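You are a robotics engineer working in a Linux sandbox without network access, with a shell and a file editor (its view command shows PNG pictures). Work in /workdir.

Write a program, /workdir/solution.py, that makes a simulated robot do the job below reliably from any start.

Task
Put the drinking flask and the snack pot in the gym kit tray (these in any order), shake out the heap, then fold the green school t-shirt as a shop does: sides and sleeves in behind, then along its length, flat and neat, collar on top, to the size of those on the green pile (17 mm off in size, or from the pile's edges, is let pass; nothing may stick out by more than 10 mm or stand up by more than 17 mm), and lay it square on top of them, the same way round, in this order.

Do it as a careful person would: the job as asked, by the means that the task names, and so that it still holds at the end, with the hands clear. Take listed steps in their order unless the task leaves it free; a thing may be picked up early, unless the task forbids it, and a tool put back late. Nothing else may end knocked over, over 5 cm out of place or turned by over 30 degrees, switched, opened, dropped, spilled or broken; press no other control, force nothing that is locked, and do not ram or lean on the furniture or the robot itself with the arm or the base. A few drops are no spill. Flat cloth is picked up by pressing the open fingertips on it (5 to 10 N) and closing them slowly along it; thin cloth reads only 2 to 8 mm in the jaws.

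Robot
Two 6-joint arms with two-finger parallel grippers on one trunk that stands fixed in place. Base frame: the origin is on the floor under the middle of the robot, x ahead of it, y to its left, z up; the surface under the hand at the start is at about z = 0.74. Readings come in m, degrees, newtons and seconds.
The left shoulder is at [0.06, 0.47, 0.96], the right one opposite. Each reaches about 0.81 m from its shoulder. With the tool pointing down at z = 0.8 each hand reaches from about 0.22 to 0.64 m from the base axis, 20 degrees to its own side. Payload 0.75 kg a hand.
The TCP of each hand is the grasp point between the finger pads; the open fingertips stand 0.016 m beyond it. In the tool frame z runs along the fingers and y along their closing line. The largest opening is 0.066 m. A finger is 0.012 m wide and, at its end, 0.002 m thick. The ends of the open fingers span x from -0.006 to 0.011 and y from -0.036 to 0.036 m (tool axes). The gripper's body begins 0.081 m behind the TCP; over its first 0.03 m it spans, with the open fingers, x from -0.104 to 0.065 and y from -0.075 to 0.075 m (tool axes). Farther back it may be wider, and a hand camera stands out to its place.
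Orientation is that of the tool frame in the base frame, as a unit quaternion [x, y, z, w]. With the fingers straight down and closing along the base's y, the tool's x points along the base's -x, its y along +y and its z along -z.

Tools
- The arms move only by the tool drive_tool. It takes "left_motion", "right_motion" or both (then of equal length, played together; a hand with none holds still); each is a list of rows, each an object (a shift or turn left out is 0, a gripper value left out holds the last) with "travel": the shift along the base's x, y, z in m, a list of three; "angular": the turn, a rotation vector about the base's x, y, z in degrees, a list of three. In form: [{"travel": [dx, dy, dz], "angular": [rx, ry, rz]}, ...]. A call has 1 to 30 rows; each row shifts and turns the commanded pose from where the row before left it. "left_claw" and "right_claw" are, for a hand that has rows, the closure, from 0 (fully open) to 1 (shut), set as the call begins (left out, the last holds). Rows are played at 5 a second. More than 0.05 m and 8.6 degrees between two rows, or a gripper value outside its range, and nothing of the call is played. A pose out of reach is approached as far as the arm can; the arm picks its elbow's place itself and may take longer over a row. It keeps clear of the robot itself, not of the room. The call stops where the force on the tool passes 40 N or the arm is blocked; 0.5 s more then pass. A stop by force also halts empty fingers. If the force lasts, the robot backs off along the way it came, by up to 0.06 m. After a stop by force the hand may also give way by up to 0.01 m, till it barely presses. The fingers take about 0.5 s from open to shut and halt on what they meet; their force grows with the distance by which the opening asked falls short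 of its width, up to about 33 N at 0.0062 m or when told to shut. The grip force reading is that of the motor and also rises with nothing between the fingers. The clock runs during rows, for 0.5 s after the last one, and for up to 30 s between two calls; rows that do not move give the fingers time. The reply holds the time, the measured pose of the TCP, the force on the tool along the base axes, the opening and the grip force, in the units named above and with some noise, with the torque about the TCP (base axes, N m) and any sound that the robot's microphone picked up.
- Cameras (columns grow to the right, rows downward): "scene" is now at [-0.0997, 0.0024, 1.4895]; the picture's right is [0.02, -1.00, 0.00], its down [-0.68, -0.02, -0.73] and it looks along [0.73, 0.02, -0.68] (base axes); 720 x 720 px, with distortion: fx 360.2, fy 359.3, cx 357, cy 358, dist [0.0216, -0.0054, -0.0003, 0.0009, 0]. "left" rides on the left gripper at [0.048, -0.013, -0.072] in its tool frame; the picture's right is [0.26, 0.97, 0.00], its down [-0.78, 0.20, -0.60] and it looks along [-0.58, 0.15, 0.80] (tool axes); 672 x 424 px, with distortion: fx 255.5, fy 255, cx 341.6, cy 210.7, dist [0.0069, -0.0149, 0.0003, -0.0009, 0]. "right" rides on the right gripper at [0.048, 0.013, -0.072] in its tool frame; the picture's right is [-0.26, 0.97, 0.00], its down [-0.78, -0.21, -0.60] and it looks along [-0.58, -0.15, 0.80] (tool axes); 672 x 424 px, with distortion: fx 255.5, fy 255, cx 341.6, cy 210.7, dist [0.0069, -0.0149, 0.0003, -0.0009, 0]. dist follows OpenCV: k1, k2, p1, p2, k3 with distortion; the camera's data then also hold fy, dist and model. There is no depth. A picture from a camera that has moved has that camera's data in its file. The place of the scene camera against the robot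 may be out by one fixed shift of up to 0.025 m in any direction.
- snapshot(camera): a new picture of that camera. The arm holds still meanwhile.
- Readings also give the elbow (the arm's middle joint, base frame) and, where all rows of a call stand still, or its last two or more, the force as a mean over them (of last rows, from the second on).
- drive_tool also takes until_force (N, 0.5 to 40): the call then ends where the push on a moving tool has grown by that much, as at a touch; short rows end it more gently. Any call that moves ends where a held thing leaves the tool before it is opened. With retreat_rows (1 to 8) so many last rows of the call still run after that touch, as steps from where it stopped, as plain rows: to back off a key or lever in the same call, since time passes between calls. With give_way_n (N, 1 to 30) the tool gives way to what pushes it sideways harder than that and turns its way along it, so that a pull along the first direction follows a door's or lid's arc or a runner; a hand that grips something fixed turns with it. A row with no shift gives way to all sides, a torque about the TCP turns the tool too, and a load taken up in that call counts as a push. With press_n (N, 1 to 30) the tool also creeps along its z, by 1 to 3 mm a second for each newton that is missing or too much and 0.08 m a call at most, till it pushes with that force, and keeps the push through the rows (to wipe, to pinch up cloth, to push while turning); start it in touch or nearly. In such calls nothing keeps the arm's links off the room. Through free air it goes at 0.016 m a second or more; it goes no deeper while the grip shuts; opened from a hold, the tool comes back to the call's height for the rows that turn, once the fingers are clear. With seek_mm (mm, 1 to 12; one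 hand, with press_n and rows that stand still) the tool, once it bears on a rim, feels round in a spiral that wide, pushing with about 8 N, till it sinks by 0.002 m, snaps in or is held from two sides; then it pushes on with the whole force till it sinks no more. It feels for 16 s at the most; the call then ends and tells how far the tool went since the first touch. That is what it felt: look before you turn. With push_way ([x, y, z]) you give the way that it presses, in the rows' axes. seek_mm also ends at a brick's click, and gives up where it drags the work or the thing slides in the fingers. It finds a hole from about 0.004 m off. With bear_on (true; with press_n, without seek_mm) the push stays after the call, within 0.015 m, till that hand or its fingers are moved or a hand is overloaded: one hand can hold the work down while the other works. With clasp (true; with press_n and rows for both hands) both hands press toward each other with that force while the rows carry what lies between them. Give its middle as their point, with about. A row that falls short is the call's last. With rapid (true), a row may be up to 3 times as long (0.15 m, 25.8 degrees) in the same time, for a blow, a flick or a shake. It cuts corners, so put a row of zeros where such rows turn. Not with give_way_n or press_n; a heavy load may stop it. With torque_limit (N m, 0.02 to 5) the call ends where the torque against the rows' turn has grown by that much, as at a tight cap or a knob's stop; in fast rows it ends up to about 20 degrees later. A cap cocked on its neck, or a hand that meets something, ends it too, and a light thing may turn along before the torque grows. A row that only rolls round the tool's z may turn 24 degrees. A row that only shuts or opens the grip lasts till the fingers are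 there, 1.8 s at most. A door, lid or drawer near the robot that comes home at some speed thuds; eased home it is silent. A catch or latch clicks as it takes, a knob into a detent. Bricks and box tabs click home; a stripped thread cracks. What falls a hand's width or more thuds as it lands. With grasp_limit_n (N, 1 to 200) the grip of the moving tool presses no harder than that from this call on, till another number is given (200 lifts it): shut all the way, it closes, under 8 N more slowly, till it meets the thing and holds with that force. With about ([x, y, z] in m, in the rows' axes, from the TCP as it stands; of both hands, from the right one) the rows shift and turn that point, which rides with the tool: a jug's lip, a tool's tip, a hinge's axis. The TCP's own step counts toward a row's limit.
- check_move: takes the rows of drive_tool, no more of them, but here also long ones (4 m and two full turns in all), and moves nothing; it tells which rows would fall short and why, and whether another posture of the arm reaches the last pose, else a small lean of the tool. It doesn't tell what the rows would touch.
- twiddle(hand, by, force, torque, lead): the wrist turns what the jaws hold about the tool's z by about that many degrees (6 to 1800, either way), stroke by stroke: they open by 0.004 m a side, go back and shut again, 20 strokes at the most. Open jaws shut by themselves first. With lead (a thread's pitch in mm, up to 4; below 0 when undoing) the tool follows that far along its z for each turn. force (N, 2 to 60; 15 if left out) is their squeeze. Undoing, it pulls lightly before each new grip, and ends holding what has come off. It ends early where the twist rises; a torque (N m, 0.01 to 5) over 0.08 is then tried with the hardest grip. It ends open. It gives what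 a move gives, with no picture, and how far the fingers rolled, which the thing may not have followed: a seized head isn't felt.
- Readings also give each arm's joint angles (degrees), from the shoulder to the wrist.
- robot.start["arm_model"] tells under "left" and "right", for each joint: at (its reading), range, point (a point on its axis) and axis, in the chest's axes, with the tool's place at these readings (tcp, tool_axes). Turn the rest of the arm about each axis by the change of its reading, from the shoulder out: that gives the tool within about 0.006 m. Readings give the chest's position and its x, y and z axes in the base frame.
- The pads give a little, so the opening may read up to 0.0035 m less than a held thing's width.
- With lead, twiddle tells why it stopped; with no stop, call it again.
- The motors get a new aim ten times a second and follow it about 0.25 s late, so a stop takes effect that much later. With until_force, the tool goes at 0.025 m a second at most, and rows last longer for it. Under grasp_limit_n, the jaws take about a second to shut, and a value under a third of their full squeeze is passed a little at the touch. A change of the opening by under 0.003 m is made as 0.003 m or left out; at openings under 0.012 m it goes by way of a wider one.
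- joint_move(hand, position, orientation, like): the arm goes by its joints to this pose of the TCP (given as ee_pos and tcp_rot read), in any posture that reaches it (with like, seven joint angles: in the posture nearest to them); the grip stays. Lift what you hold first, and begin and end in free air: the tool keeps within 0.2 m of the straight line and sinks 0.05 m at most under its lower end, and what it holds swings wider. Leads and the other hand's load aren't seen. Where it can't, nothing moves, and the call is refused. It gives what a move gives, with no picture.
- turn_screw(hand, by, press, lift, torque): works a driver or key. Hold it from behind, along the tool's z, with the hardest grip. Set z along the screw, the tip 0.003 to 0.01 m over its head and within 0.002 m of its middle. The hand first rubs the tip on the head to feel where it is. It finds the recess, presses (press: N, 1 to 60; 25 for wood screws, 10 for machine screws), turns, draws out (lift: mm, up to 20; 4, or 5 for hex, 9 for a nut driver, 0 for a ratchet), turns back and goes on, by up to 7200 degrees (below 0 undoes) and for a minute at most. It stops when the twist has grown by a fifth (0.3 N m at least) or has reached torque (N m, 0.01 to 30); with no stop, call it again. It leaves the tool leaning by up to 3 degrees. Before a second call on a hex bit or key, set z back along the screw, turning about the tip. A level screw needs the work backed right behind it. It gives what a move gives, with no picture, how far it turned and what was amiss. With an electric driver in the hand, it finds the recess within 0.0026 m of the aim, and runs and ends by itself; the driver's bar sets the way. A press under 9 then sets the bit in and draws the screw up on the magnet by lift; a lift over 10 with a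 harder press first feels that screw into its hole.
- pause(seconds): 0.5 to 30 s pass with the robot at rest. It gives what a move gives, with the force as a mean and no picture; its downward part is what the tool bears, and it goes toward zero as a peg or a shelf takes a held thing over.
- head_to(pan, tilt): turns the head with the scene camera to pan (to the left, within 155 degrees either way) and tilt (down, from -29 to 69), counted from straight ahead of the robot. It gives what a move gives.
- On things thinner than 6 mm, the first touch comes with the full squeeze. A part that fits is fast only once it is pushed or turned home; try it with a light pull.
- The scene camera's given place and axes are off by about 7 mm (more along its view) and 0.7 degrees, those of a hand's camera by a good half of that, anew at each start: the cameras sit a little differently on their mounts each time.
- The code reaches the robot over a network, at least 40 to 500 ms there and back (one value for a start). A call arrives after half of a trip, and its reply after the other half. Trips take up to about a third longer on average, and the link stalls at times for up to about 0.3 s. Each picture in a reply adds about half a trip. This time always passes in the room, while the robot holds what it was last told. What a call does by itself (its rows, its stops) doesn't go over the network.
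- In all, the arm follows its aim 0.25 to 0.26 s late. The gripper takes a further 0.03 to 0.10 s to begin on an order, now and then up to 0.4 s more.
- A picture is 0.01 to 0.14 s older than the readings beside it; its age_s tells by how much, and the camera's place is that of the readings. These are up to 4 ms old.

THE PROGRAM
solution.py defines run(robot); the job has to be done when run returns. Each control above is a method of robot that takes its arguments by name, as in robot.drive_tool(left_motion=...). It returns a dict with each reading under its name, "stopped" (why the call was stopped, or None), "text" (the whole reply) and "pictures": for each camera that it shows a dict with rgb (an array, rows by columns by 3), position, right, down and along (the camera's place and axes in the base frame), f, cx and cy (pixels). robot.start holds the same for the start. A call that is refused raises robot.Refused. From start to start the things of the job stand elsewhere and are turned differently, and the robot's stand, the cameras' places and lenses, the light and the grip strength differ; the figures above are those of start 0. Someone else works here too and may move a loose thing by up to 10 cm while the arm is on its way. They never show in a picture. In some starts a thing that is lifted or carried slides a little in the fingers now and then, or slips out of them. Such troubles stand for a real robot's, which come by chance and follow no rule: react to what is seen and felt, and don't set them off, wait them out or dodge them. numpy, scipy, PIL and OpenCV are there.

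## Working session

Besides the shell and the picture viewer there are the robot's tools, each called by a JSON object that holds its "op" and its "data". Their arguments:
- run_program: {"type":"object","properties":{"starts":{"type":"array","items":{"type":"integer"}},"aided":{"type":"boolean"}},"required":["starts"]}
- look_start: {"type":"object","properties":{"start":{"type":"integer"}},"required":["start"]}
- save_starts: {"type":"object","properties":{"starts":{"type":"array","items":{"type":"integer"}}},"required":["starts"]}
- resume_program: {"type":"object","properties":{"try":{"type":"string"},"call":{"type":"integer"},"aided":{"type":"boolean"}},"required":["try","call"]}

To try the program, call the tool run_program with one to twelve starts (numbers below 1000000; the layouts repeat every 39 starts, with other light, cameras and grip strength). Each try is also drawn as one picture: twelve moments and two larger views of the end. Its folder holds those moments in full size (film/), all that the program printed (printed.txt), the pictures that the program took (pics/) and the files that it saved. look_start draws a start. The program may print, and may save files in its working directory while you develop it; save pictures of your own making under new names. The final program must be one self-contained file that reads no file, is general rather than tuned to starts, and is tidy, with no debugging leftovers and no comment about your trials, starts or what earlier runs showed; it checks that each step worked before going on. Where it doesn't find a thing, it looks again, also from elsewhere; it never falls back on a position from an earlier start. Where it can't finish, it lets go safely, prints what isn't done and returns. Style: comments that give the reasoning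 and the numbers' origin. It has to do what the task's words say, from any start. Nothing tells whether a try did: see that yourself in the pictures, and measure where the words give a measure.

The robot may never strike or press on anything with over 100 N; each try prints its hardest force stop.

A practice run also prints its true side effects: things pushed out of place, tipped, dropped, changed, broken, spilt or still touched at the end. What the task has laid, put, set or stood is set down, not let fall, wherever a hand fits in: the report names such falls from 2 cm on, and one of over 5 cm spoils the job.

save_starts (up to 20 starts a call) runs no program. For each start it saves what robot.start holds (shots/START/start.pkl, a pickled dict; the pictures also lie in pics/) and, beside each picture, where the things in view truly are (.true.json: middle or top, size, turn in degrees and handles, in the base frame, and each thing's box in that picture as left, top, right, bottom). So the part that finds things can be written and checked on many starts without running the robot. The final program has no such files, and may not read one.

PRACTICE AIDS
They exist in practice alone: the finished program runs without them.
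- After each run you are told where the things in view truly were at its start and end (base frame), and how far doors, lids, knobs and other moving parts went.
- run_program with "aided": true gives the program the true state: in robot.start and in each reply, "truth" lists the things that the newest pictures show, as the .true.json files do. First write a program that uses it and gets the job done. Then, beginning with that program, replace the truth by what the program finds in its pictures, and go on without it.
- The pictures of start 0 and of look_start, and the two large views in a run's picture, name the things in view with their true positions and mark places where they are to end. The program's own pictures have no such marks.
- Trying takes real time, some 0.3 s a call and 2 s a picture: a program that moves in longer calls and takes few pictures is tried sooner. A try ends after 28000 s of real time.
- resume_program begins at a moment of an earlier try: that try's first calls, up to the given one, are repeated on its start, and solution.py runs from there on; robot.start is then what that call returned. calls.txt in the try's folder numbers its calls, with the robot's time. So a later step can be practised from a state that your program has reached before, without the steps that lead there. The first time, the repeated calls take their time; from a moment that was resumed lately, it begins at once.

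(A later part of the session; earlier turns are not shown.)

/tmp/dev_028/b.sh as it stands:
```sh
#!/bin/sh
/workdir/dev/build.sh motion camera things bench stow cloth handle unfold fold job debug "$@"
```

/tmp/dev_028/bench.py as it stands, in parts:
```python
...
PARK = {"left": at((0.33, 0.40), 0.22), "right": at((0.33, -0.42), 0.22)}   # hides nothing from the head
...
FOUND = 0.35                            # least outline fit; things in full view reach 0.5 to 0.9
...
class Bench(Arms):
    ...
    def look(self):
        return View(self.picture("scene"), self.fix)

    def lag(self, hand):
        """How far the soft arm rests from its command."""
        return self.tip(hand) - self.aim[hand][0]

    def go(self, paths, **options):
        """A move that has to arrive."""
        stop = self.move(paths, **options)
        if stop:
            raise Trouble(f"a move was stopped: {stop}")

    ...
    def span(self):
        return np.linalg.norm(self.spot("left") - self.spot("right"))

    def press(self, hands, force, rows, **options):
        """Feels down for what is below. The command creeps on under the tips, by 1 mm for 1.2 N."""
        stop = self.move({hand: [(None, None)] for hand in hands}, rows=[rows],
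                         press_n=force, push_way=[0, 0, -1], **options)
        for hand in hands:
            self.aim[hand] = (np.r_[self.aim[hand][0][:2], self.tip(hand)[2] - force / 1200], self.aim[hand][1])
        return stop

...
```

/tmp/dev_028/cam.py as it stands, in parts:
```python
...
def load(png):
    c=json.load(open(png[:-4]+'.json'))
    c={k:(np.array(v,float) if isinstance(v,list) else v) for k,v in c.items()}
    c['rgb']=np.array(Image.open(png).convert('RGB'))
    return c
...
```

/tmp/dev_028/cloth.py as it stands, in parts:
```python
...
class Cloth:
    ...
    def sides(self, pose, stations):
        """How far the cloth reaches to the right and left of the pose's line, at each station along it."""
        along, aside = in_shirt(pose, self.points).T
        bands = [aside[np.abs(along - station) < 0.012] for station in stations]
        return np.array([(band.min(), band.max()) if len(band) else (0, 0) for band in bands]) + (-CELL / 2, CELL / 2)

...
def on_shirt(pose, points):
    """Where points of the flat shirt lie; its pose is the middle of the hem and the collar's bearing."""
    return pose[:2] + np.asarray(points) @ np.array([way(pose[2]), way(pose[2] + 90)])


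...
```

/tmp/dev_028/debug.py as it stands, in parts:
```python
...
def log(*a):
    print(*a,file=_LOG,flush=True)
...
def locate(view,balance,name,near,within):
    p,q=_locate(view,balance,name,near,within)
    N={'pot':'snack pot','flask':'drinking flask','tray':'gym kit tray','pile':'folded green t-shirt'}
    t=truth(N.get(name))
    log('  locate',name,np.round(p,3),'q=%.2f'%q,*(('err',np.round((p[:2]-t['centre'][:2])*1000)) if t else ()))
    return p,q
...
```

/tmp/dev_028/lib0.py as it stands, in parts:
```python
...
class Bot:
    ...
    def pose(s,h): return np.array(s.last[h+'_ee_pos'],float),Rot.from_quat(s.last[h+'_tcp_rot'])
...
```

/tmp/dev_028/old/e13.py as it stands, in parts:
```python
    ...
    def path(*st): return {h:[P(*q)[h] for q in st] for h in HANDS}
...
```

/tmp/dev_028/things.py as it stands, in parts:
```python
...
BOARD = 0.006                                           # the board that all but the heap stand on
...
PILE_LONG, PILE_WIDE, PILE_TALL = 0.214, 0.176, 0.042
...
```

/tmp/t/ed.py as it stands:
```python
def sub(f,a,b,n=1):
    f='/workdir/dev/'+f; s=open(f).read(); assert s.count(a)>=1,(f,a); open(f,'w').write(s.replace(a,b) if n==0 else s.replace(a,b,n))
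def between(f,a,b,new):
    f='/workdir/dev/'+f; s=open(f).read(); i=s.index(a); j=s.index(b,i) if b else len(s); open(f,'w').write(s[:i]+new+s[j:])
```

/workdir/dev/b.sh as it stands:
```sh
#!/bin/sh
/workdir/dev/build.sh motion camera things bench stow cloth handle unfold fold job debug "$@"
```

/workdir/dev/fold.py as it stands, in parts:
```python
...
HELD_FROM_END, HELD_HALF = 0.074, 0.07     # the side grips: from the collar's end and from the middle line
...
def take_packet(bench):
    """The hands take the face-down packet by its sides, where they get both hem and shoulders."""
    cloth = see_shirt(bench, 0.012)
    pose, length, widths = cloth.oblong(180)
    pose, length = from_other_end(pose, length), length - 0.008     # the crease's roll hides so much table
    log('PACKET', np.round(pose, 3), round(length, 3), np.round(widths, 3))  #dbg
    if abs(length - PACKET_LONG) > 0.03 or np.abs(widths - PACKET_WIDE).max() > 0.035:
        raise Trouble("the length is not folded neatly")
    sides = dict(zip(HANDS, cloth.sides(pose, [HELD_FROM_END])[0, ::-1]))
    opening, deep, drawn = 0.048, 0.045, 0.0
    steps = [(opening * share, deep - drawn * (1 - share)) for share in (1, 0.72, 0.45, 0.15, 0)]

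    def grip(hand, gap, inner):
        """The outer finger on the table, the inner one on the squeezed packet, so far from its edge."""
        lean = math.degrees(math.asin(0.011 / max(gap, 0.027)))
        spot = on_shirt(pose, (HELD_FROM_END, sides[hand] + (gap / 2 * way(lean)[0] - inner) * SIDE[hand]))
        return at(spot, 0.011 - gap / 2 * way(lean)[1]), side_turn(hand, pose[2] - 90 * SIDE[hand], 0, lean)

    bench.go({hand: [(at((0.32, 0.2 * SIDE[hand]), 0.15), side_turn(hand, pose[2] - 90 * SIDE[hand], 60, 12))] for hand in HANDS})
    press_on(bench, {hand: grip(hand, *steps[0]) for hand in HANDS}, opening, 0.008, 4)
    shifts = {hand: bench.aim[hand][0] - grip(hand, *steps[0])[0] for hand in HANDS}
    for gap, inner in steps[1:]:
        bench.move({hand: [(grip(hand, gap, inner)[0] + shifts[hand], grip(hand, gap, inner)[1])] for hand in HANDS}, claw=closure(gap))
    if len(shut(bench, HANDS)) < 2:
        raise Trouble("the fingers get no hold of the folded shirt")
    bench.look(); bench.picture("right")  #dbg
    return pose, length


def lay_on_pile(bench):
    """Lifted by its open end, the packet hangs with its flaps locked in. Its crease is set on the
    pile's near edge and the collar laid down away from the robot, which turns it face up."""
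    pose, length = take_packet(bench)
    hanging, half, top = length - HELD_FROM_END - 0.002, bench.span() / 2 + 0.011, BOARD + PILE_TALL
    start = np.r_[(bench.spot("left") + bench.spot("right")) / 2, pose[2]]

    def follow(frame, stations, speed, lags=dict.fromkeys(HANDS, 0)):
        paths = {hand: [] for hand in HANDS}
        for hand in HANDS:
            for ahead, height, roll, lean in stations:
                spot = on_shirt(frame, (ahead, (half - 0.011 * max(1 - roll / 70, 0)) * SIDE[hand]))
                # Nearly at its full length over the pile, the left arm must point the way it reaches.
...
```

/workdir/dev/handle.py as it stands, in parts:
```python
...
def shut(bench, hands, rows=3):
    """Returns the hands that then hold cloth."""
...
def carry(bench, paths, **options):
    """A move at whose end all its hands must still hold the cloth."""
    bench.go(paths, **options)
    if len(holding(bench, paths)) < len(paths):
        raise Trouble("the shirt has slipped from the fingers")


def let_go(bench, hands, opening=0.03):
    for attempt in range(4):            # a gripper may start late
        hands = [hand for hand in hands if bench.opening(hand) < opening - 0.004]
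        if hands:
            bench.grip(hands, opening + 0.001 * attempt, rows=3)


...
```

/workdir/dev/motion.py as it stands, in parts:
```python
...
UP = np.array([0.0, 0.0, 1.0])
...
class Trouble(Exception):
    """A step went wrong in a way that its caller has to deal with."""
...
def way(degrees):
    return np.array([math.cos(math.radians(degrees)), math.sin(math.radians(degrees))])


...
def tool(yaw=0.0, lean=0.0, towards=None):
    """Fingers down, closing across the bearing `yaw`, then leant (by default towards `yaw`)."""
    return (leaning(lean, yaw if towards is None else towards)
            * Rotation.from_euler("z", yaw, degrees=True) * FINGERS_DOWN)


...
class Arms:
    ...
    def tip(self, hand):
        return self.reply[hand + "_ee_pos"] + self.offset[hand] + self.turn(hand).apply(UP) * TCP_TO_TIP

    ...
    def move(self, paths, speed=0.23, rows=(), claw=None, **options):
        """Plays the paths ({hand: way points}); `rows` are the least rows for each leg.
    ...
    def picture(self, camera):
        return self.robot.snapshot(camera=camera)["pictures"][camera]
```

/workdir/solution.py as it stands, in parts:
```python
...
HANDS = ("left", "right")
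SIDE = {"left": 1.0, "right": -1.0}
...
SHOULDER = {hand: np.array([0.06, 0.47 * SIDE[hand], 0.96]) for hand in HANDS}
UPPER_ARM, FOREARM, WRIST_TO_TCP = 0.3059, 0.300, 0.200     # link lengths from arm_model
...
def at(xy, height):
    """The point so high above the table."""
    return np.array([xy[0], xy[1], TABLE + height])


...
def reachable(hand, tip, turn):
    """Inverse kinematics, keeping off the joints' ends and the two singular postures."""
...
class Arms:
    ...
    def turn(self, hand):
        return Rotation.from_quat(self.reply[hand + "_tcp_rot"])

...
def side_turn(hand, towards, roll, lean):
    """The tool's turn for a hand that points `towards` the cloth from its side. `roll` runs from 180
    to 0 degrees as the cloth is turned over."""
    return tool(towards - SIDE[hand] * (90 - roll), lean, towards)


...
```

View /tmp/o41.png

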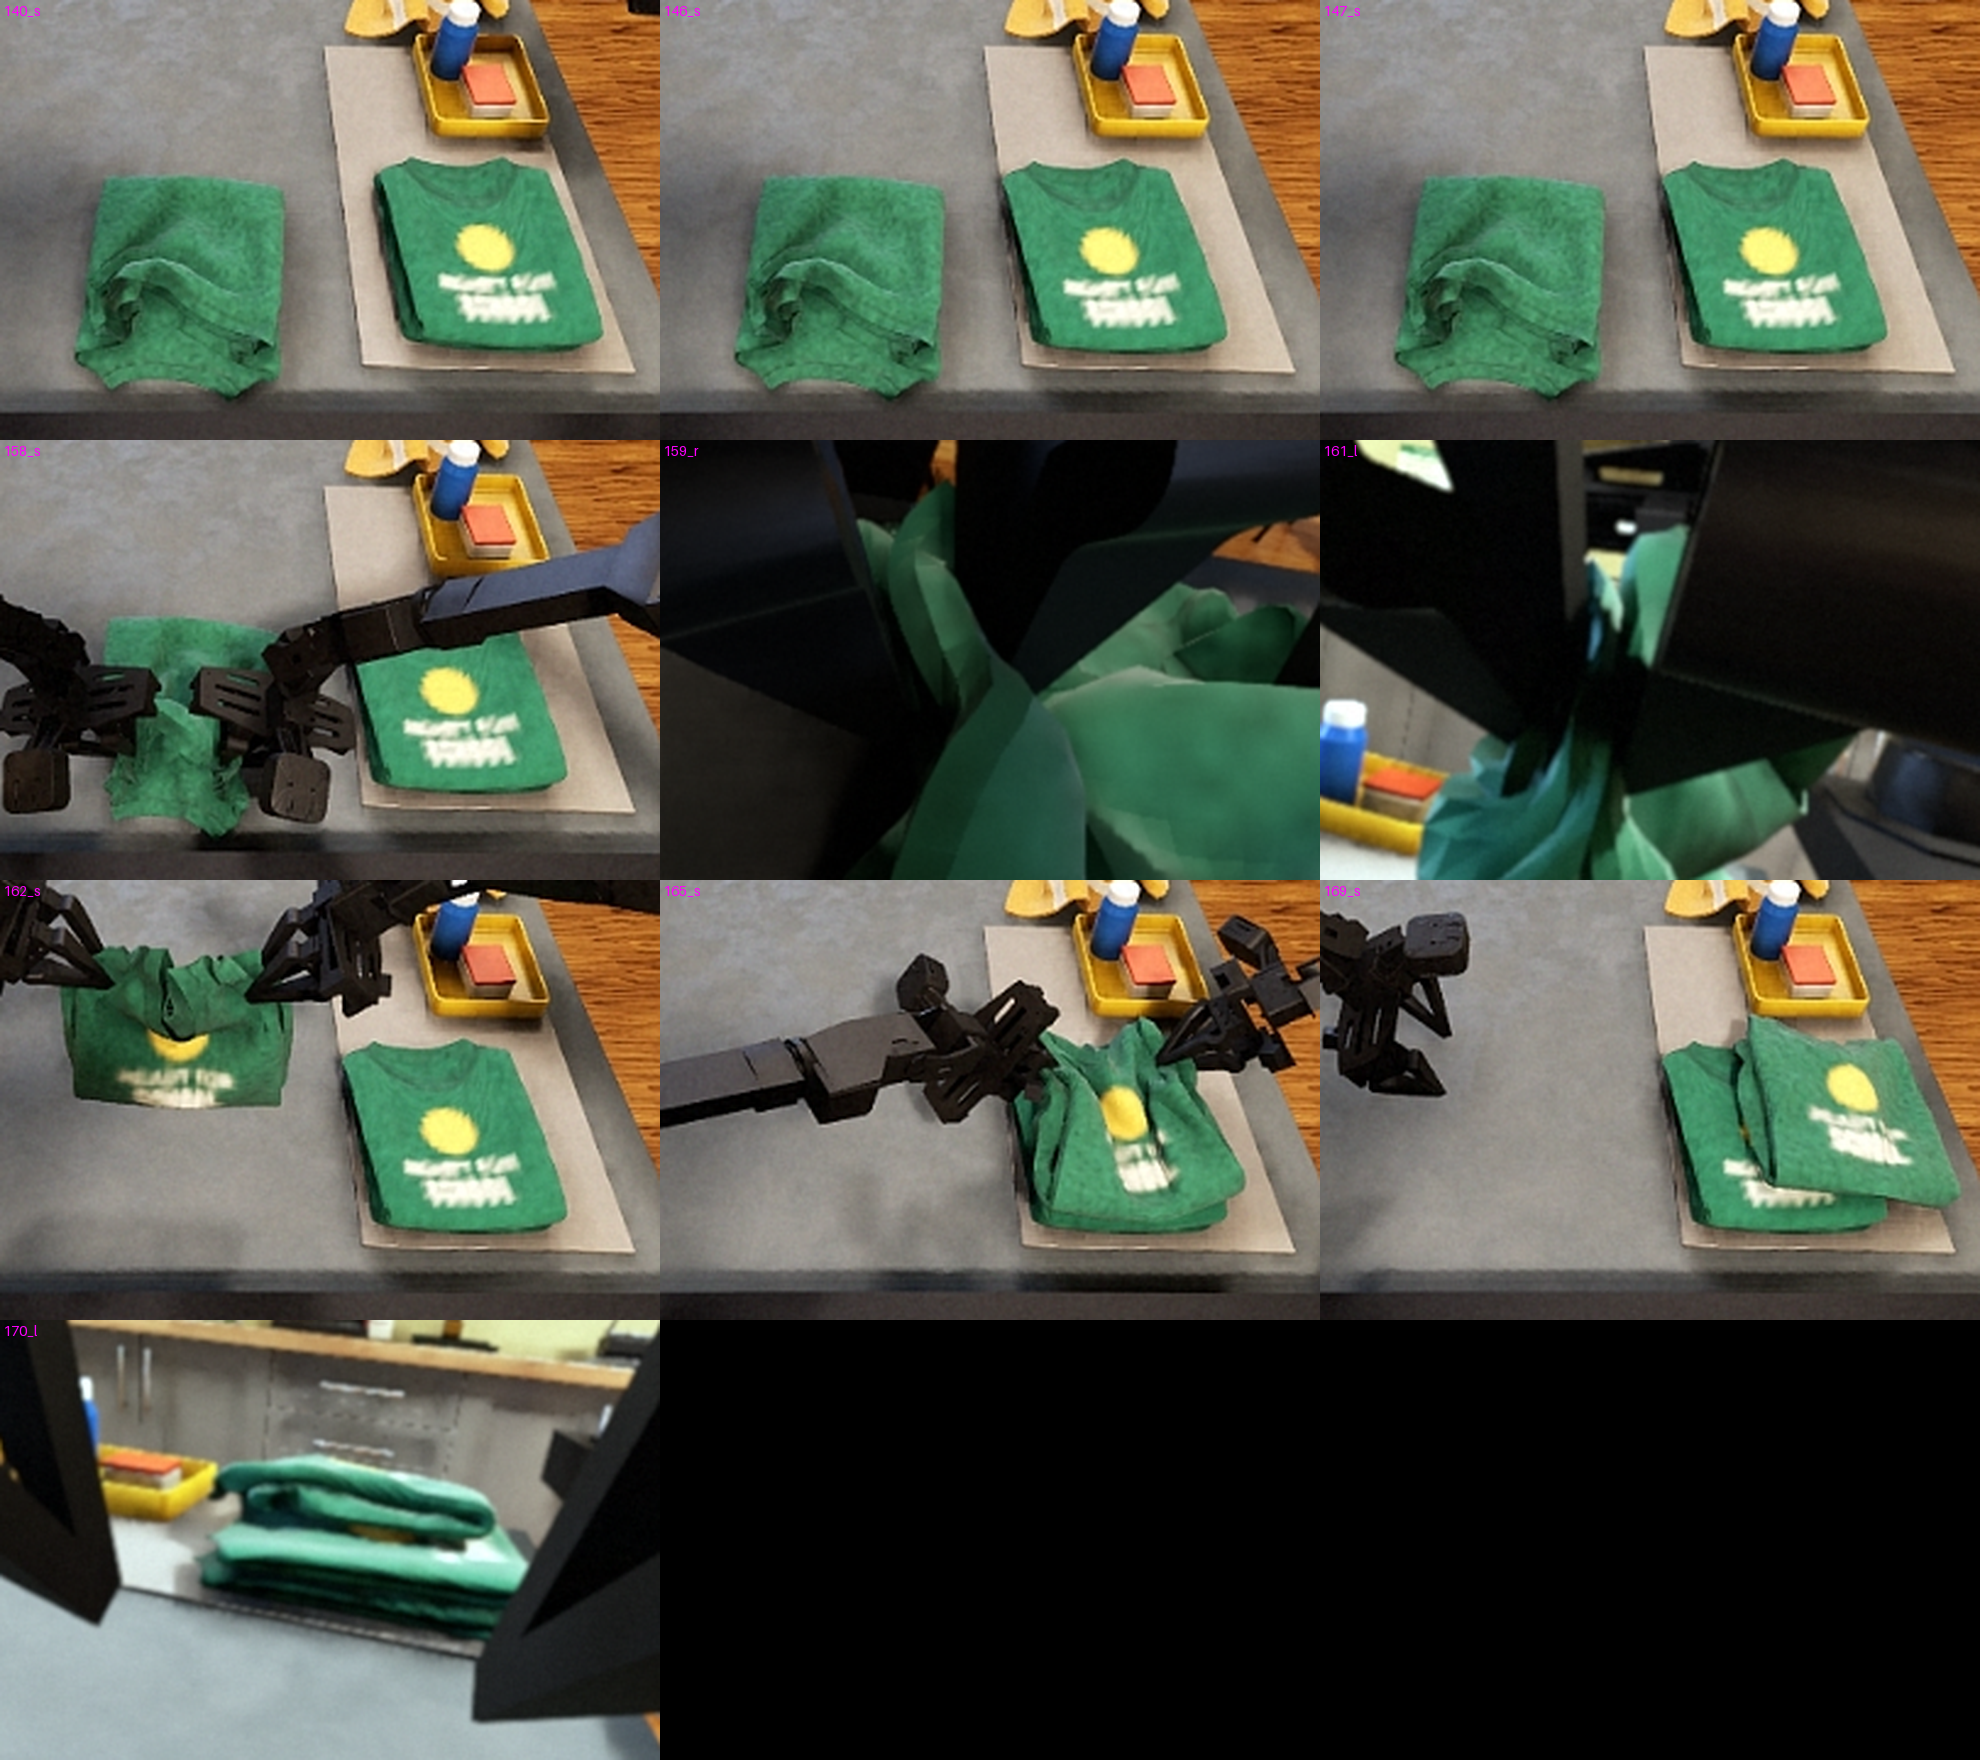

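View /tmp/o28.png

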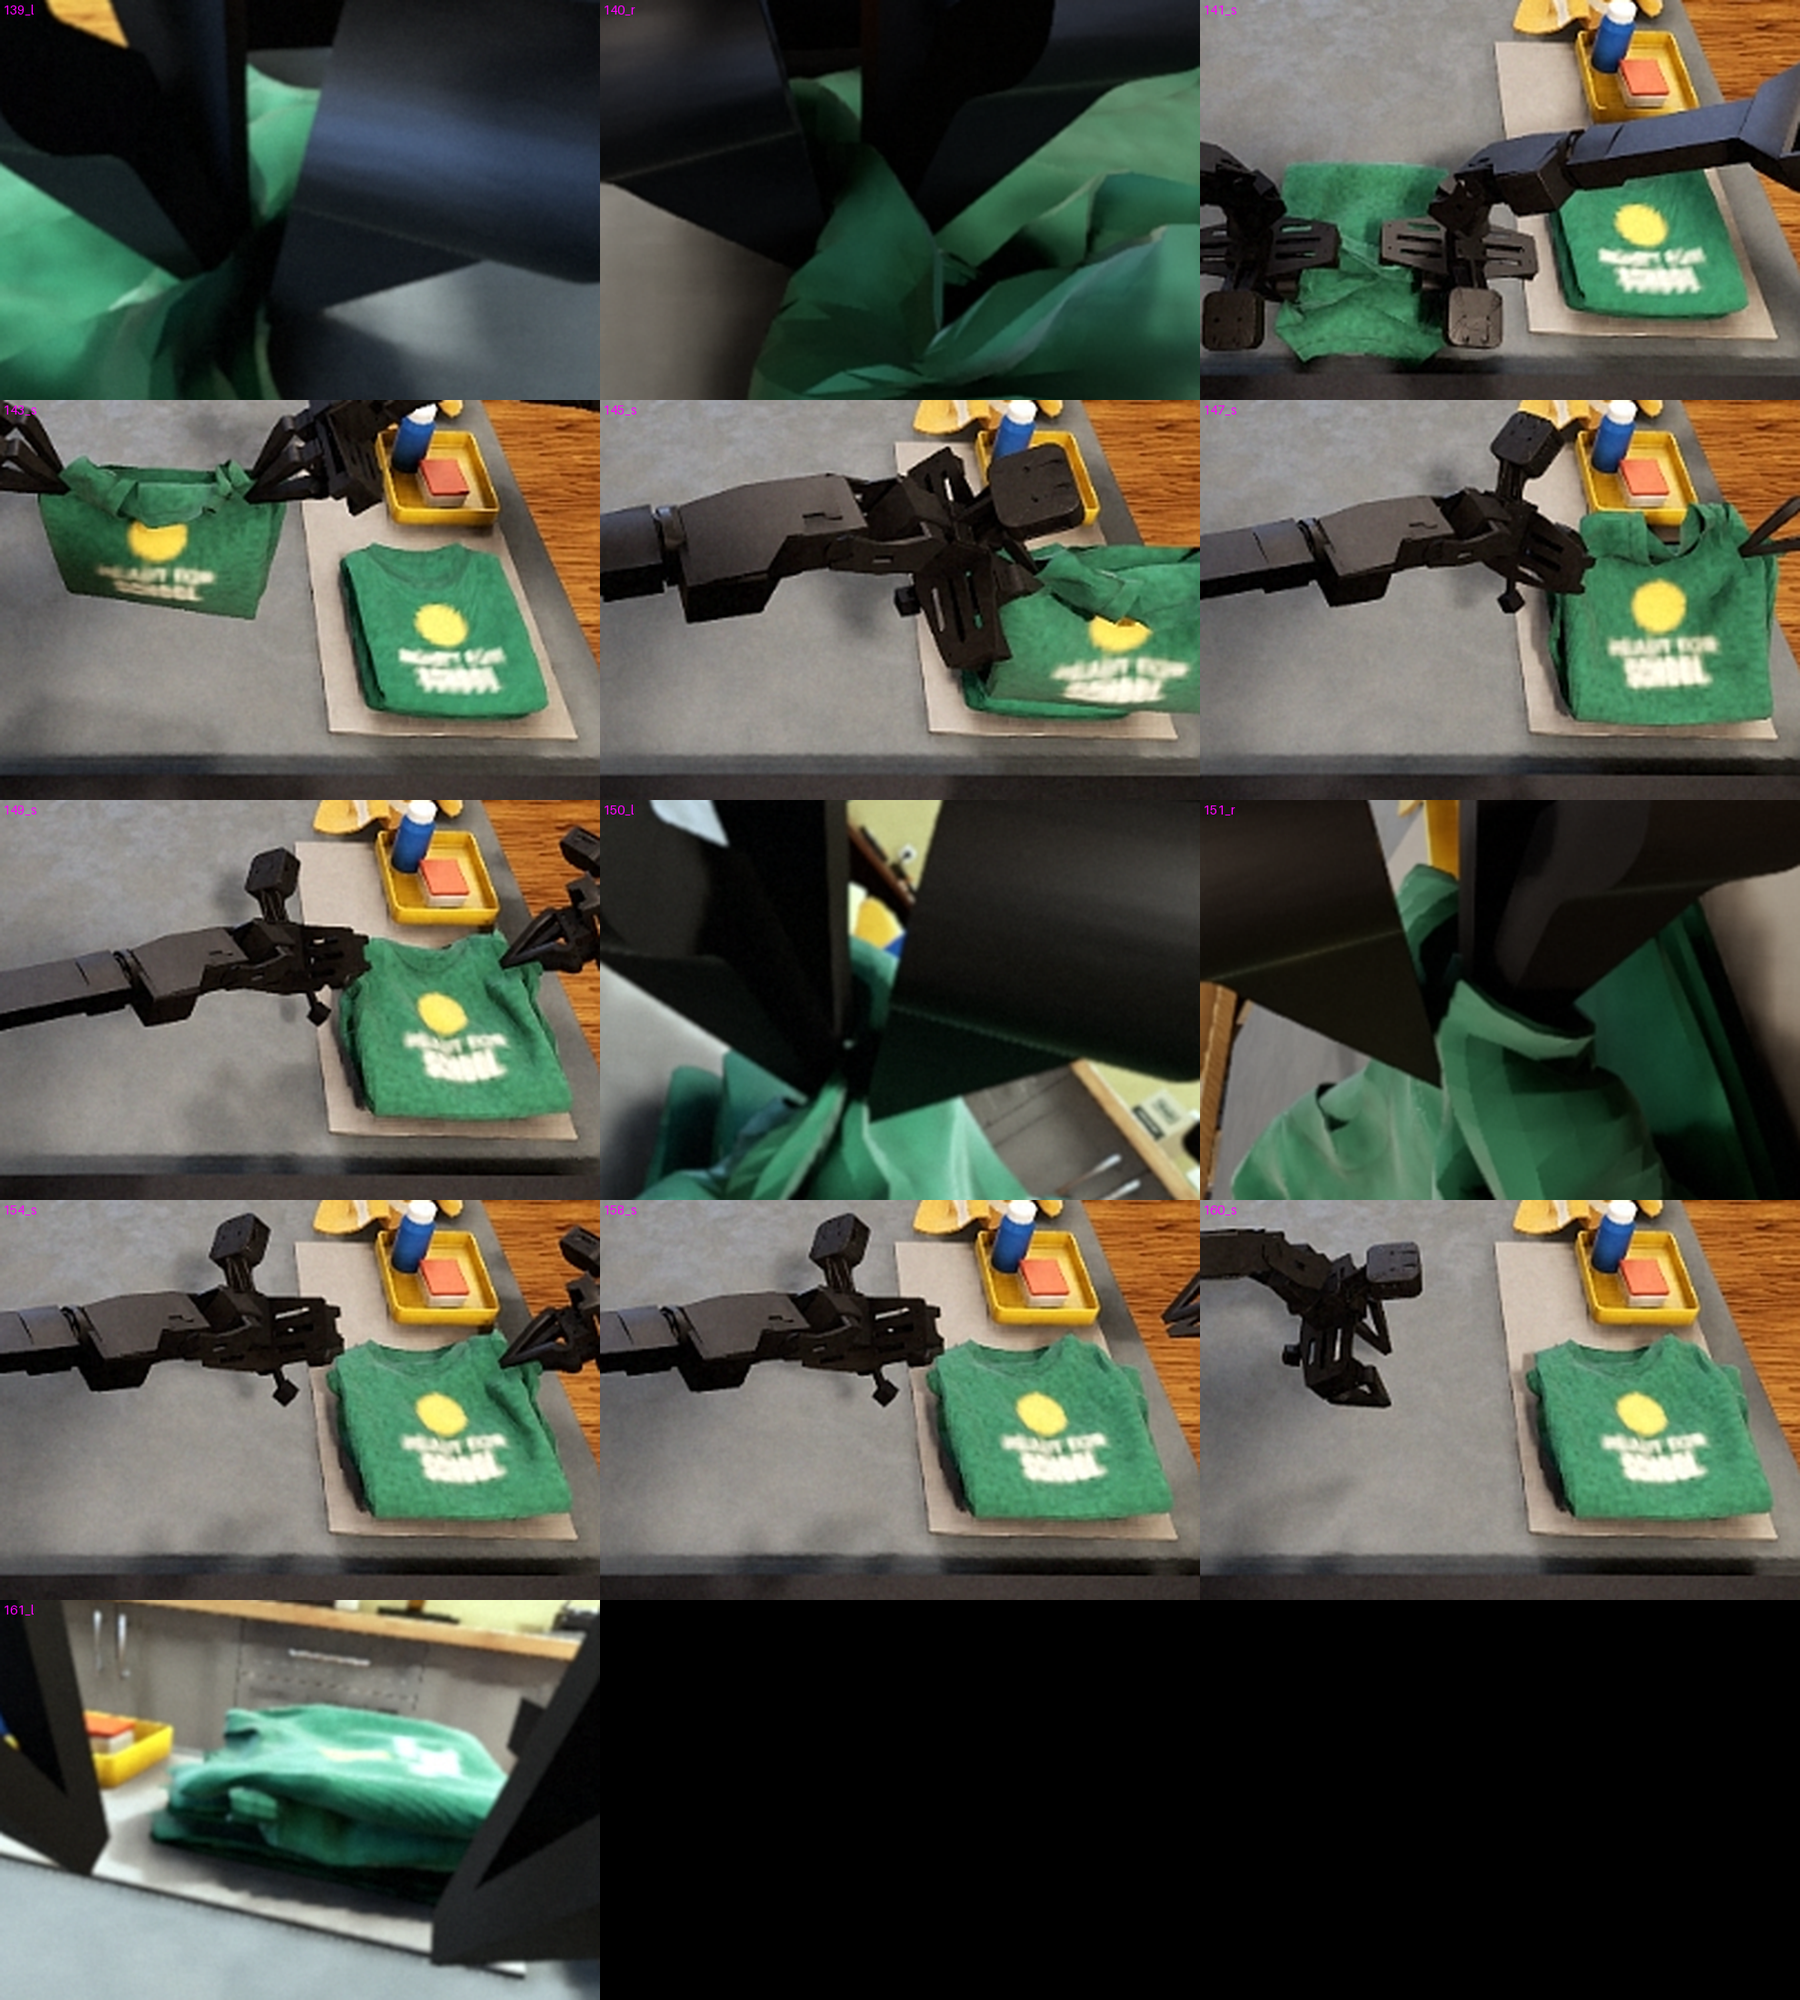

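```bash
cd /workdir; cat > /tmp/t/sc.py <<'E'
import sys,pickle; sys.path.insert(0,'/workdir')
import numpy as np
src=open('/workdir/solution.py').read().split('# ---- development only')[0]; exec(src)
s=pickle.load(open('/workdir/shots/0/start.pkl','rb'))
for j in s['arm_model']['left']['joints'] if 'joints' in s['arm_model']['left'] else s['arm_model']['left']: print(j)
def ik(hand,tip,turn):
    axes=turn.as_matrix(); wrist=tip-axes[:,2]*0.216-SHOULDER[hand]; span=np.linalg.norm(wrist)
    rise=math.atan2(math.hypot(wrist[0],wrist[1]),wrist[2])
    upper=rise-math.acos(min(1,(UPPER_ARM**2+span**2-FOREARM**2)/(2*UPPER_ARM*span)))
    fore=rise+math.acos(min(1,(FOREARM**2+span**2-UPPER_ARM**2)/(2*FOREARM*span)))
    f=Rotation.from_euler("ZY",[math.atan2(wrist[1],wrist[0]),fore]); l=f.inv()*turn
    return np.round([span*1000,math.degrees(upper)-11.3,*l.as_euler("ZYZ",degrees=True)]).astype(int)
if __name__=='__main__':
  for hand in HANDS:
    for x in (0.30,0.34):
      for tw in (90,100,110,120):
        print(hand,x,tw,*[(lean,int(reachable(hand,at((x,0.085*SIDE[hand]),0.02),side_turn(hand,-tw*SIDE[hand],0,lean))),ik(hand,at((x,0.085*SIDE[hand]),0.02),side_turn(hand,-tw*SIDE[hand],0,lean))[2:].tolist()) for lean in (15,30,45,55)])
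E
python3 /tmp/t/sc.py; cat /tmp/t/d5.py
```

```text
at
range
point
axis
slides
tcp
tool_axes
left 0.3 90 (15, 1, [-17, 32, 140]) (30, 0, [-61, 22, -174]) (45, 1, [-106, 32, -125]) (55, 1, [-118, 45, -110])
left 0.3 100 (15, 1, [-19, 35, 152]) (30, 0, [-56, 29, -169]) (45, 1, [-89, 37, -131]) (55, 1, [-101, 47, -117])
left 0.3 110 (15, 1, [-21, 38, 163]) (30, 1, [-51, 36, -164]) (45, 1, [-76, 43, -135]) (55, 1, [-86, 52, -123])
left 0.3 120 (15, 0, [-21, 42, 174]) (30, 1, [-46, 42, -160]) (45, 1, [-65, 50, -138]) (55, 1, [-74, 58, -127])
left 0.34 90 (15, 1, [-17, 36, 143]) (30, 0, [-54, 26, -178]) (45, 1, [-95, 33, -133]) (55, 1, [-109, 44, -117])
left 0.34 100 (15, 1, [-19, 39, 155]) (30, 0, [-50, 33, -172]) (45, 1, [-81, 39, -138]) (55, 1, [-93, 48, -124])
left 0.34 110 (15, 1, [-20, 43, 166]) (30, 1, [-46, 40, -166]) (45, 1, [-69, 47, -141]) (55, 1, [-80, 54, -129])
left 0.34 120 (15, 0, [-20, 47, 176]) (30, 1, [-42, 47, -161]) (45, 1, [-60, 54, -142]) (55, 1, [-69, 61, -133])
right 0.3 90 (15, 1, [17, 32, -140]) (30, 0, [61, 22, 174]) (45, 1, [106, 32, 125]) (55, 1, [118, 45, 110])
right 0.3 100 (15, 1, [19, 35, -152]) (30, 0, [56, 29, 169]) (45, 1, [89, 37, 131]) (55, 1, [101, 47, 117])
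right 0.3 110 (15, 1, [21, 38, -163]) (30, 1, [51, 36, 164]) (45, 1, [76, 43, 135]) (55, 1, [86, 52, 123])
right 0.3 120 (15, 0, [21, 42, -174]) (30, 1, [46, 42, 160]) (45, 1, [65, 50, 138]) (55, 1, [74, 58, 127])
right 0.34 90 (15, 1, [17, 36, -143]) (30, 0, [54, 26, 178]) (45, 1, [95, 33, 133]) (55, 1, [109, 44, 117])
right 0.34 100 (15, 1, [19, 39, -155]) (30, 0, [50, 33, 172]) (45, 1, [81, 39, 138]) (55, 1, [93, 48, 124])
right 0.34 110 (15, 1, [20, 43, -166]) (30, 1, [46, 40, 166]) (45, 1, [69, 47, 141]) (55, 1, [80, 54, 129])
right 0.34 120 (15, 0, [20, 47, -176]) (30, 1, [42, 47, 161]) (45, 1, [60, 54, 142]) (55, 1, [69, 61, 133])
exec(open('/tmp/t/d3.py').read().split("heap=")[0])
b.park(); setsee(rect((0.63,0,180),0.42,0.184)); tr('len',lambda:fold_length(b,*see_strip(b,180)))
for pile in ([0.38,-0.295,2.0],[0.367,-0.332,-5],[0.392,-0.33,6]):
    b.pile=np.array(pile); b.park(); setsee(rect((0.235,0,-pile[2]),0.224,0.186)); solution.locate=lambda *a:(b.pile,0.9)
    c=tr('near',lambda:draw_pile_near(b)); print(c); tr('pile',lambda:lay_on_pile(b)); tr('back',lambda:push_pile(b,-c))
```

```bash
cd /workdir; cat > /tmp/t/sc2.py <<'E'
exec(open('/tmp/t/sc.py').read().split("if __name__")[0].replace("for j in s[","0 and [0 for j in s[").replace(": print(j)","]"))
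print(s['arm_model']['left']['range'],s['arm_model']['right']['range'])
for hand in HANDS:
    S=SIDE[hand]
    print(hand,'scoop',[(tw,r,ik(hand,at((0.305,0.085*S),0.01),side_turn(hand,-tw*S,r,55)).tolist()) for tw in (90,105) for r in (0,180)])
    for tw in (90,105):
      print(' lift',tw,[(r,ik(hand,at((x,0.075*S),h),side_turn(hand,-tw*S,r,55)).tolist()) for x,h,r in ((0.32,0.07,210),(0.375,0.14,250),(0.375,0.25,275))])
    for py in (-0.25,-0.3,-0.33):
      for tw in ((65,80,90) if hand=='left' else (70,90,110)):
        print('  lay',py,tw,[(r,ik(hand,at((x,py+0.075*S),h),side_turn(hand,-tw*S,r,55)).tolist()) for x,h,r in ((0.27,0.245,280),(0.33,0.17,310),(0.42,0.07,360))])
E
python3 /tmp/t/sc2.py
```

```text
Traceback (most recent call last):
  File "/tmp/t/sc2.py", line 1, in <module>
    exec(open('/tmp/t/sc.py').read().split("if __name__")[0].replace("for j in s[","0 and [0 for j in s[").replace(": print(j)","]"))
    ~~~~^^^^^^^^^^^^^^^^^^^^^^^^^^^^^^^^^^^^^^^^^^^^^^^^^^^^^^^^^^^^^^^^^^^^^^^^^^^^^^^^^^^^^^^^^^^^^^^^^^^^^^^^^^^^^^^^^^^^^^^^^^^^^
  File "<string>", line 5
    0 and [0 for j in s['arm_model']['left']['joints'] if 'joints' in s['arm_model']['left'] else s['arm_model']['left']]
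                                                                                             ^^^^
SyntaxError: invalid syntax
```

```bash
cd /workdir; sed -i '/^for j in s/d' /tmp/t/sc.py; sed -i '1s/.*/exec(open("\/tmp\/t\/sc.py").read().split("if __name__")[0])/' /tmp/t/sc2.py; python3 /tmp/t/sc2.py
```

```text
[[-175.0, 175.0], [-104.0, 70.0], [0.0, 0.0], [2.0, 178.0], [-175.0, 175.0], [-105.0, 126.0], [-175.0, 175.0]] [[-175.0, 175.0], [-104.0, 70.0], [0.0, 0.0], [2.0, 178.0], [-175.0, 175.0], [-105.0, 126.0], [-175.0, 175.0]]
left scoop [(90, 0, [333, 38, -118, 45, -109]), (90, 180, [333, 38, -118, 45, 71]), (105, 0, [371, 41, -93, 50, -119]), (105, 180, [371, 41, -93, 50, 61])]
 lift 90 [(210, [340, 28, -106, 41, 25]), (250, [386, 22, -83, 43, -40]), (275, [413, 10, -65, 48, -90])]
 lift 105 [(210, [380, 32, -84, 50, 17]), (250, [427, 28, -70, 57, -42]), (275, [452, 17, -61, 64, -85])]
  lay -0.25 65 [(280, [525, 33, 20, 23, 146]), (310, [528, 42, 11, 14, 128]), (360, [563, 60, -23, 11, 116])]
  lay -0.25 80 [(280, [525, 33, -23, 23, -163]), (310, [533, 43, -43, 21, -169]), (360, [575, 63, -52, 26, 154])]
  lay -0.25 90 [(280, [534, 35, -40, 32, -140]), (310, [545, 45, -52, 31, -154]), (360, [591, 69, -53, 39, 159])]
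  lay -0.3 65 [(280, [571, 44, 17, 32, 149]), (310, [574, 53, 10, 24, 128]), (360, [607, 81, -5, 33, 96])]
  lay -0.3 80 [(280, [571, 44, -14, 31, -173]), (310, [578, 54, -26, 28, 172]), (360, [617, 81, -30, 39, 127])]
  lay -0.3 90 [(280, [578, 47, -30, 38, -153]), (310, [589, 58, -38, 38, -172]), (360, [631, 81, -41, 46, 143])]
  lay -0.33 65 [(280, [599, 56, 14, 42, 153]), (310, [602, 65, 8, 36, 130]), (360, [633, 81, -3, 33, 93])]
  lay -0.33 80 [(280, [598, 55, -10, 41, -178]), (310, [605, 69, -17, 41, 161]), (360, [642, 81, -28, 38, 125])]
  lay -0.33 90 [(280, [606, 62, -22, 51, -163]), (310, [615, 72, -29, 49, 176]), (360, [656, 81, -39, 45, 141])]
right scoop [(90, 0, [333, 38, 118, 45, 109]), (90, 180, [333, 38, 118, 45, -71]), (105, 0, [371, 41, 93, 50, 119]), (105, 180, [371, 41, 93, 50, -61])]
 lift 90 [(210, [340, 28, 106, 41, -25]), (250, [386, 22, 83, 43, 40]), (275, [413, 10, 65, 48, 90])]
 lift 105 [(210, [380, 32, 84, 50, -17]), (250, [427, 28, 70, 57, 42]), (275, [452, 17, 61, 64, 85])]
  lay -0.25 70 [(280, [212, -34, 61, 66, 84]), (310, [223, -8, 75, 55, 89]), (360, [301, 24, 88, 52, 120])]
  lay -0.25 90 [(280, [259, -20, 56, 79, 70]), (310, [282, 2, 61, 69, 85]), (360, [362, 30, 66, 63, 126])]
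  lay -0.25 110 [(280, [310, -8, 48, 89, 61]), (310, [339, 11, 50, 81, 82]), (360, [422, 37, 51, 76, 128])]
  lay -0.3 70 [(280, [223, -30, 56, 79, 74]), (310, [233, -6, 67, 63, 86]), (360, [309, 25, 79, 56, 120])]
  lay -0.3 90 [(280, [270, -17, 50, 88, 63]), (310, [292, 4, 54, 75, 82]), (360, [370, 31, 60, 67, 125])]
  lay -0.3 110 [(280, [317, -7, 43, 96, 55]), (310, [346, 12, 44, 85, 78]), (360, [427, 38, 46, 80, 125])]
  lay -0.33 70 [(280, [234, -27, 53, 84, 68]), (310, [244, -4, 62, 67, 84]), (360, [317, 26, 74, 58, 121])]
  lay -0.33 90 [(280, [281, -15, 46, 92, 59]), (310, [301, 5, 51, 78, 80]), (360, [378, 32, 56, 70, 125])]
  lay -0.33 110 [(280, [325, -5, 39, 99, 51]), (310, [353, 13, 41, 88, 76]), (360, [433, 38, 44, 83, 124])]
```

```bash
cd /workdir; cat > /tmp/t/sc2.py <<'E'
exec(open('/tmp/t/sc.py').read().split("if __name__")[0])
hand='left';S=1
for lean in (62,68,74):
  for py in (-0.25,-0.27):
      for tw in (80,90,100):
        print(lean,py,tw,[(r,ik(hand,at((x,py+0.065*S),h),side_turn(hand,-tw*S,r,lean)).tolist()) for x,h,r in ((0.27,0.245,280),(0.33,0.17,310),(0.42,0.07,345))])
E
python3 /tmp/t/sc2.py
```

```text
62 -0.25 80 [(280, [515, 33, -42, 14, -143]), (310, [526, 44, -73, 16, -139]), (345, [572, 65, -75, 23, -169])]
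62 -0.25 90 [(280, [525, 35, -58, 25, -122]), (310, [540, 46, -71, 28, -136]), (345, [590, 70, -67, 36, -172])]
62 -0.25 100 [(280, [542, 39, -61, 38, -115]), (310, [559, 51, -67, 41, -135]), (345, [613, 83, -58, 53, 178])]
62 -0.27 80 [(280, [533, 37, -34, 16, -153]), (310, [544, 47, -61, 16, -152]), (345, [589, 70, -62, 24, 177])]
62 -0.27 90 [(280, [543, 39, -52, 26, -129]), (310, [557, 50, -64, 28, -144]), (345, [605, 81, -54, 40, 171])]
62 -0.27 100 [(280, [559, 43, -57, 39, -121]), (310, [576, 56, -62, 42, -142]), (345, [628, 83, -58, 52, 177])]
68 -0.25 80 [(280, [501, 33, -90, 10, -96]), (310, [516, 44, -109, 17, -103]), (345, [566, 65, -99, 24, -145])]
68 -0.25 90 [(280, [512, 35, -82, 23, -98]), (310, [530, 47, -92, 28, -116]), (345, [584, 70, -83, 35, -157])]
68 -0.25 100 [(280, [530, 38, -77, 36, -100]), (310, [551, 51, -81, 40, -122]), (345, [608, 85, -67, 51, -175])]
68 -0.27 80 [(280, [520, 36, -73, 10, -113]), (310, [533, 47, -99, 15, -114]), (345, [582, 70, -88, 22, -158])]
68 -0.27 90 [(280, [530, 38, -75, 23, -106]), (310, [547, 50, -85, 27, -123]), (345, [600, 77, -73, 36, -170])]
68 -0.27 100 [(280, [547, 42, -72, 36, -106]), (310, [568, 55, -76, 40, -128]), (345, [624, 85, -67, 50, -175])]
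74 -0.25 80 [(280, [490, 33, -133, 15, -53]), (310, [508, 45, -132, 23, -81]), (345, [562, 66, -117, 28, -127])]
74 -0.25 90 [(280, [501, 35, -106, 25, -75]), (310, [523, 48, -109, 32, -99]), (345, [581, 71, -97, 37, -144])]
74 -0.25 100 [(280, [520, 39, -92, 37, -85]), (310, [545, 52, -94, 42, -110]), (345, [607, 87, -76, 51, -167])]
74 -0.27 80 [(280, [509, 37, -127, 12, -60]), (310, [526, 48, -127, 20, -86]), (345, [578, 71, -110, 25, -136])]
74 -0.27 90 [(280, [519, 39, -100, 24, -82]), (310, [540, 51, -104, 30, -105]), (345, [597, 78, -88, 36, -155])]
74 -0.27 100 [(280, [538, 42, -88, 36, -90]), (310, [561, 56, -90, 41, -116]), (345, [622, 87, -76, 49, -168])]
```

```bash
cd /workdir; cp dev/fold.py /tmp/fold_041.py; cat > /tmp/t/e.py <<'E'
exec(open('/tmp/t/ed.py').read())
between('fold.py','    opening, deep, drawn = 0.048','def lay_on_pile','''    lean = 52

    def scoop(hand, inside, height):
        """The lower finger's end is so far inside the packet's edge, and so high."""
        ahead, rise = way(lean) * 0.036
        spot = on_shirt(pose, (HELD_FROM_END, sides[hand] - (inside + ahead) * SIDE[hand]))
        return at(spot, height + rise), side_turn(hand, pose[2] - 90 * SIDE[hand], 180, lean)

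    bench.go({hand: [scoop(hand, -0.06, 0.09), scoop(hand, -0.012, 0.025)] for hand in HANDS}, claw=0)
    bench.move({hand: [(scoop(hand, -0.012, 0.006)[0] - bench.lag(hand), None)] for hand in HANDS}, speed=0.06)
    bench.press(HANDS, 2, rows=6)
    bench.picture("left")  #dbg
    bench.move({hand: [(np.r_[scoop(hand, 0.026, 0)[0][:2], bench.aim[hand][0][2]], None)] for hand in HANDS},
               speed=0.035, press_n=2, push_way=[0, 0, -1])
    bench.look(); bench.picture("left"); bench.picture("right")  #dbg
    for hand in HANDS:
        bench.aim[hand] = (np.r_[bench.aim[hand][0][:2], bench.tip(hand)[2] - 0.002], bench.aim[hand][1])
    if len(shut(bench, HANDS, rows=5)) < 2:
        raise Trouble("the fingers get no hold of the folded shirt")
    bench.look(); bench.picture("right")  #dbg
    return pose, length


''')
between('fold.py','    hanging, half, top = length',None,'''    hanging, half, top = length - HELD_FROM_END - 0.002, bench.span() / 2 + 0.008, BOARD + PILE_TALL
    start = np.r_[(bench.spot("left") + bench.spot("right")) / 2, pose[2]]

    def turn(hand, roll, lean):
        return side_turn(hand, -84 if hand == "left" else 90, roll + 180, lean)

    def follow(frame, stations, speed, lags=dict.fromkeys(HANDS, 0)):
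        carry(bench, {hand: [(at(on_shirt(frame, (ahead, half * SIDE[hand])), height) - lags[hand], turn(hand, roll, lean))
                             for ahead, height, roll, lean in stations] for hand in HANDS}, speed=speed)

    over = top + hanging + 0.045
    follow(start, [(0.005, 0.05, 10, 52), (0.02, 0.085, 35, 52), (0.07, 0.15, 75, 55), (0.07, over, 95, 58)], 0.13)
    seen, fit = locate(bench.look(), bench.balance, "pile", bench.pile, 0.13)
    if fit > FOUND and np.linalg.norm(seen[:2] - bench.pile[:2]) > 0.012:
        bench.pile = seen
    crease = np.r_[on_shirt(bench.pile, (0.008 - length / 2, 0)) + (0.005, -0.004), bench.pile[2]]

    def arc(angle):
        ahead, rise = way(angle) * (hanging - 0.01 - 0.012 * min(angle / 45, 1))
        return 0.01 + ahead, top + 0.01 + rise, min(190 - angle, 170), 70

    log('END', 'pile', np.round(bench.pile, 3), 'half', round(half, 3))  #dbg
    follow(crease, [(0.01, over, 100, 68)] + [arc(angle) for angle in (90, 65, 42, 22)], 0.12)
    follow(crease, [arc(6)], 0.06, {hand: bench.lag(hand) for hand in HANDS})
    bench.look()  #dbg
    let_go(bench, HANDS, 0.028)
    outs = {hand: bench.aim[hand][0] - bench.aim[hand][1].apply(UP) * 0.05 for hand in HANDS}
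    bench.go({hand: [(out, None), (out + (0, 0.03 * SIDE[hand], 0.07), None)] for hand, out in outs.items()}, speed=0.1)
    bench.go({"left": [(at((0.38, -0.02), 0.16), turn("left", 80, 50)), (at((0.38, 0.03), 0.16), turn("left", 0, 40)), (at((0.38, 0.06), 0.13), tool(-90, 35))],
              "right": [(PARK["right"] + (0, -0.05, 0), turn("right", 80, 30)), (PARK["right"] + (0, -0.1, 0), tool(0))]}, claw=0)
    bench.look(); bench.picture("left")  #dbg
''')
E
python3 /tmp/t/e.py; dev/b.sh e1; python3 /tmp/t/d5.py 2>&1 | tail -30
```

```text
                         ^^^^^^^^^^^^^^^^^^^^^^^^^^^^^^^^^^^^^^^^^^^^^^^^^^^^^^^^^^^^^^^^^^^^^^^^^^^
  File "/workdir/solution.py", line 895, in carry
    bench.go(paths, **options)
    ~~~~~~~~^^^^^^^^^^^^^^^^^^
  File "/workdir/solution.py", line 434, in go
    stop = self.move(paths, **options)
  File "/workdir/solution.py", line 1370, in _lmove
    stop=_move(s,paths,*a,**k); r=s.reply
  File "/workdir/solution.py", line 174, in move
    poses, wish = self.plan(paths, speed, rows, options.get("rapid", False))
                  ~~~~~~~~~^^^^^^^^^^^^^^^^^^^^^^^^^^^^^^^^^^^^^^^^^^^^^^^^^
  File "/workdir/solution.py", line 147, in plan
    steps = {hand: self.leg(hand, poses[hand][-1][0], wish[hand], *ends[hand], count)
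                   ~~~~~~~~^^^^^^^^^^^^^^^^^^^^^^^^^^^^^^^^^^^^^^^^^^^^^^^^^^^^^^^^^^
  File "/workdir/solution.py", line 167, in leg
    raise Trouble(f"the {hand} hand cannot reach {np.round(point, 3)}")
solution.Trouble: the left hand cannot reach [ 0.422 -0.195  0.81 ]
ok len
ok near
0.04472350015330323
FAIL pile
ok back
ok near
0.08497893846932225
FAIL pile
ok back
ok near
0.0801686192043945
FAIL pile
ok back
```

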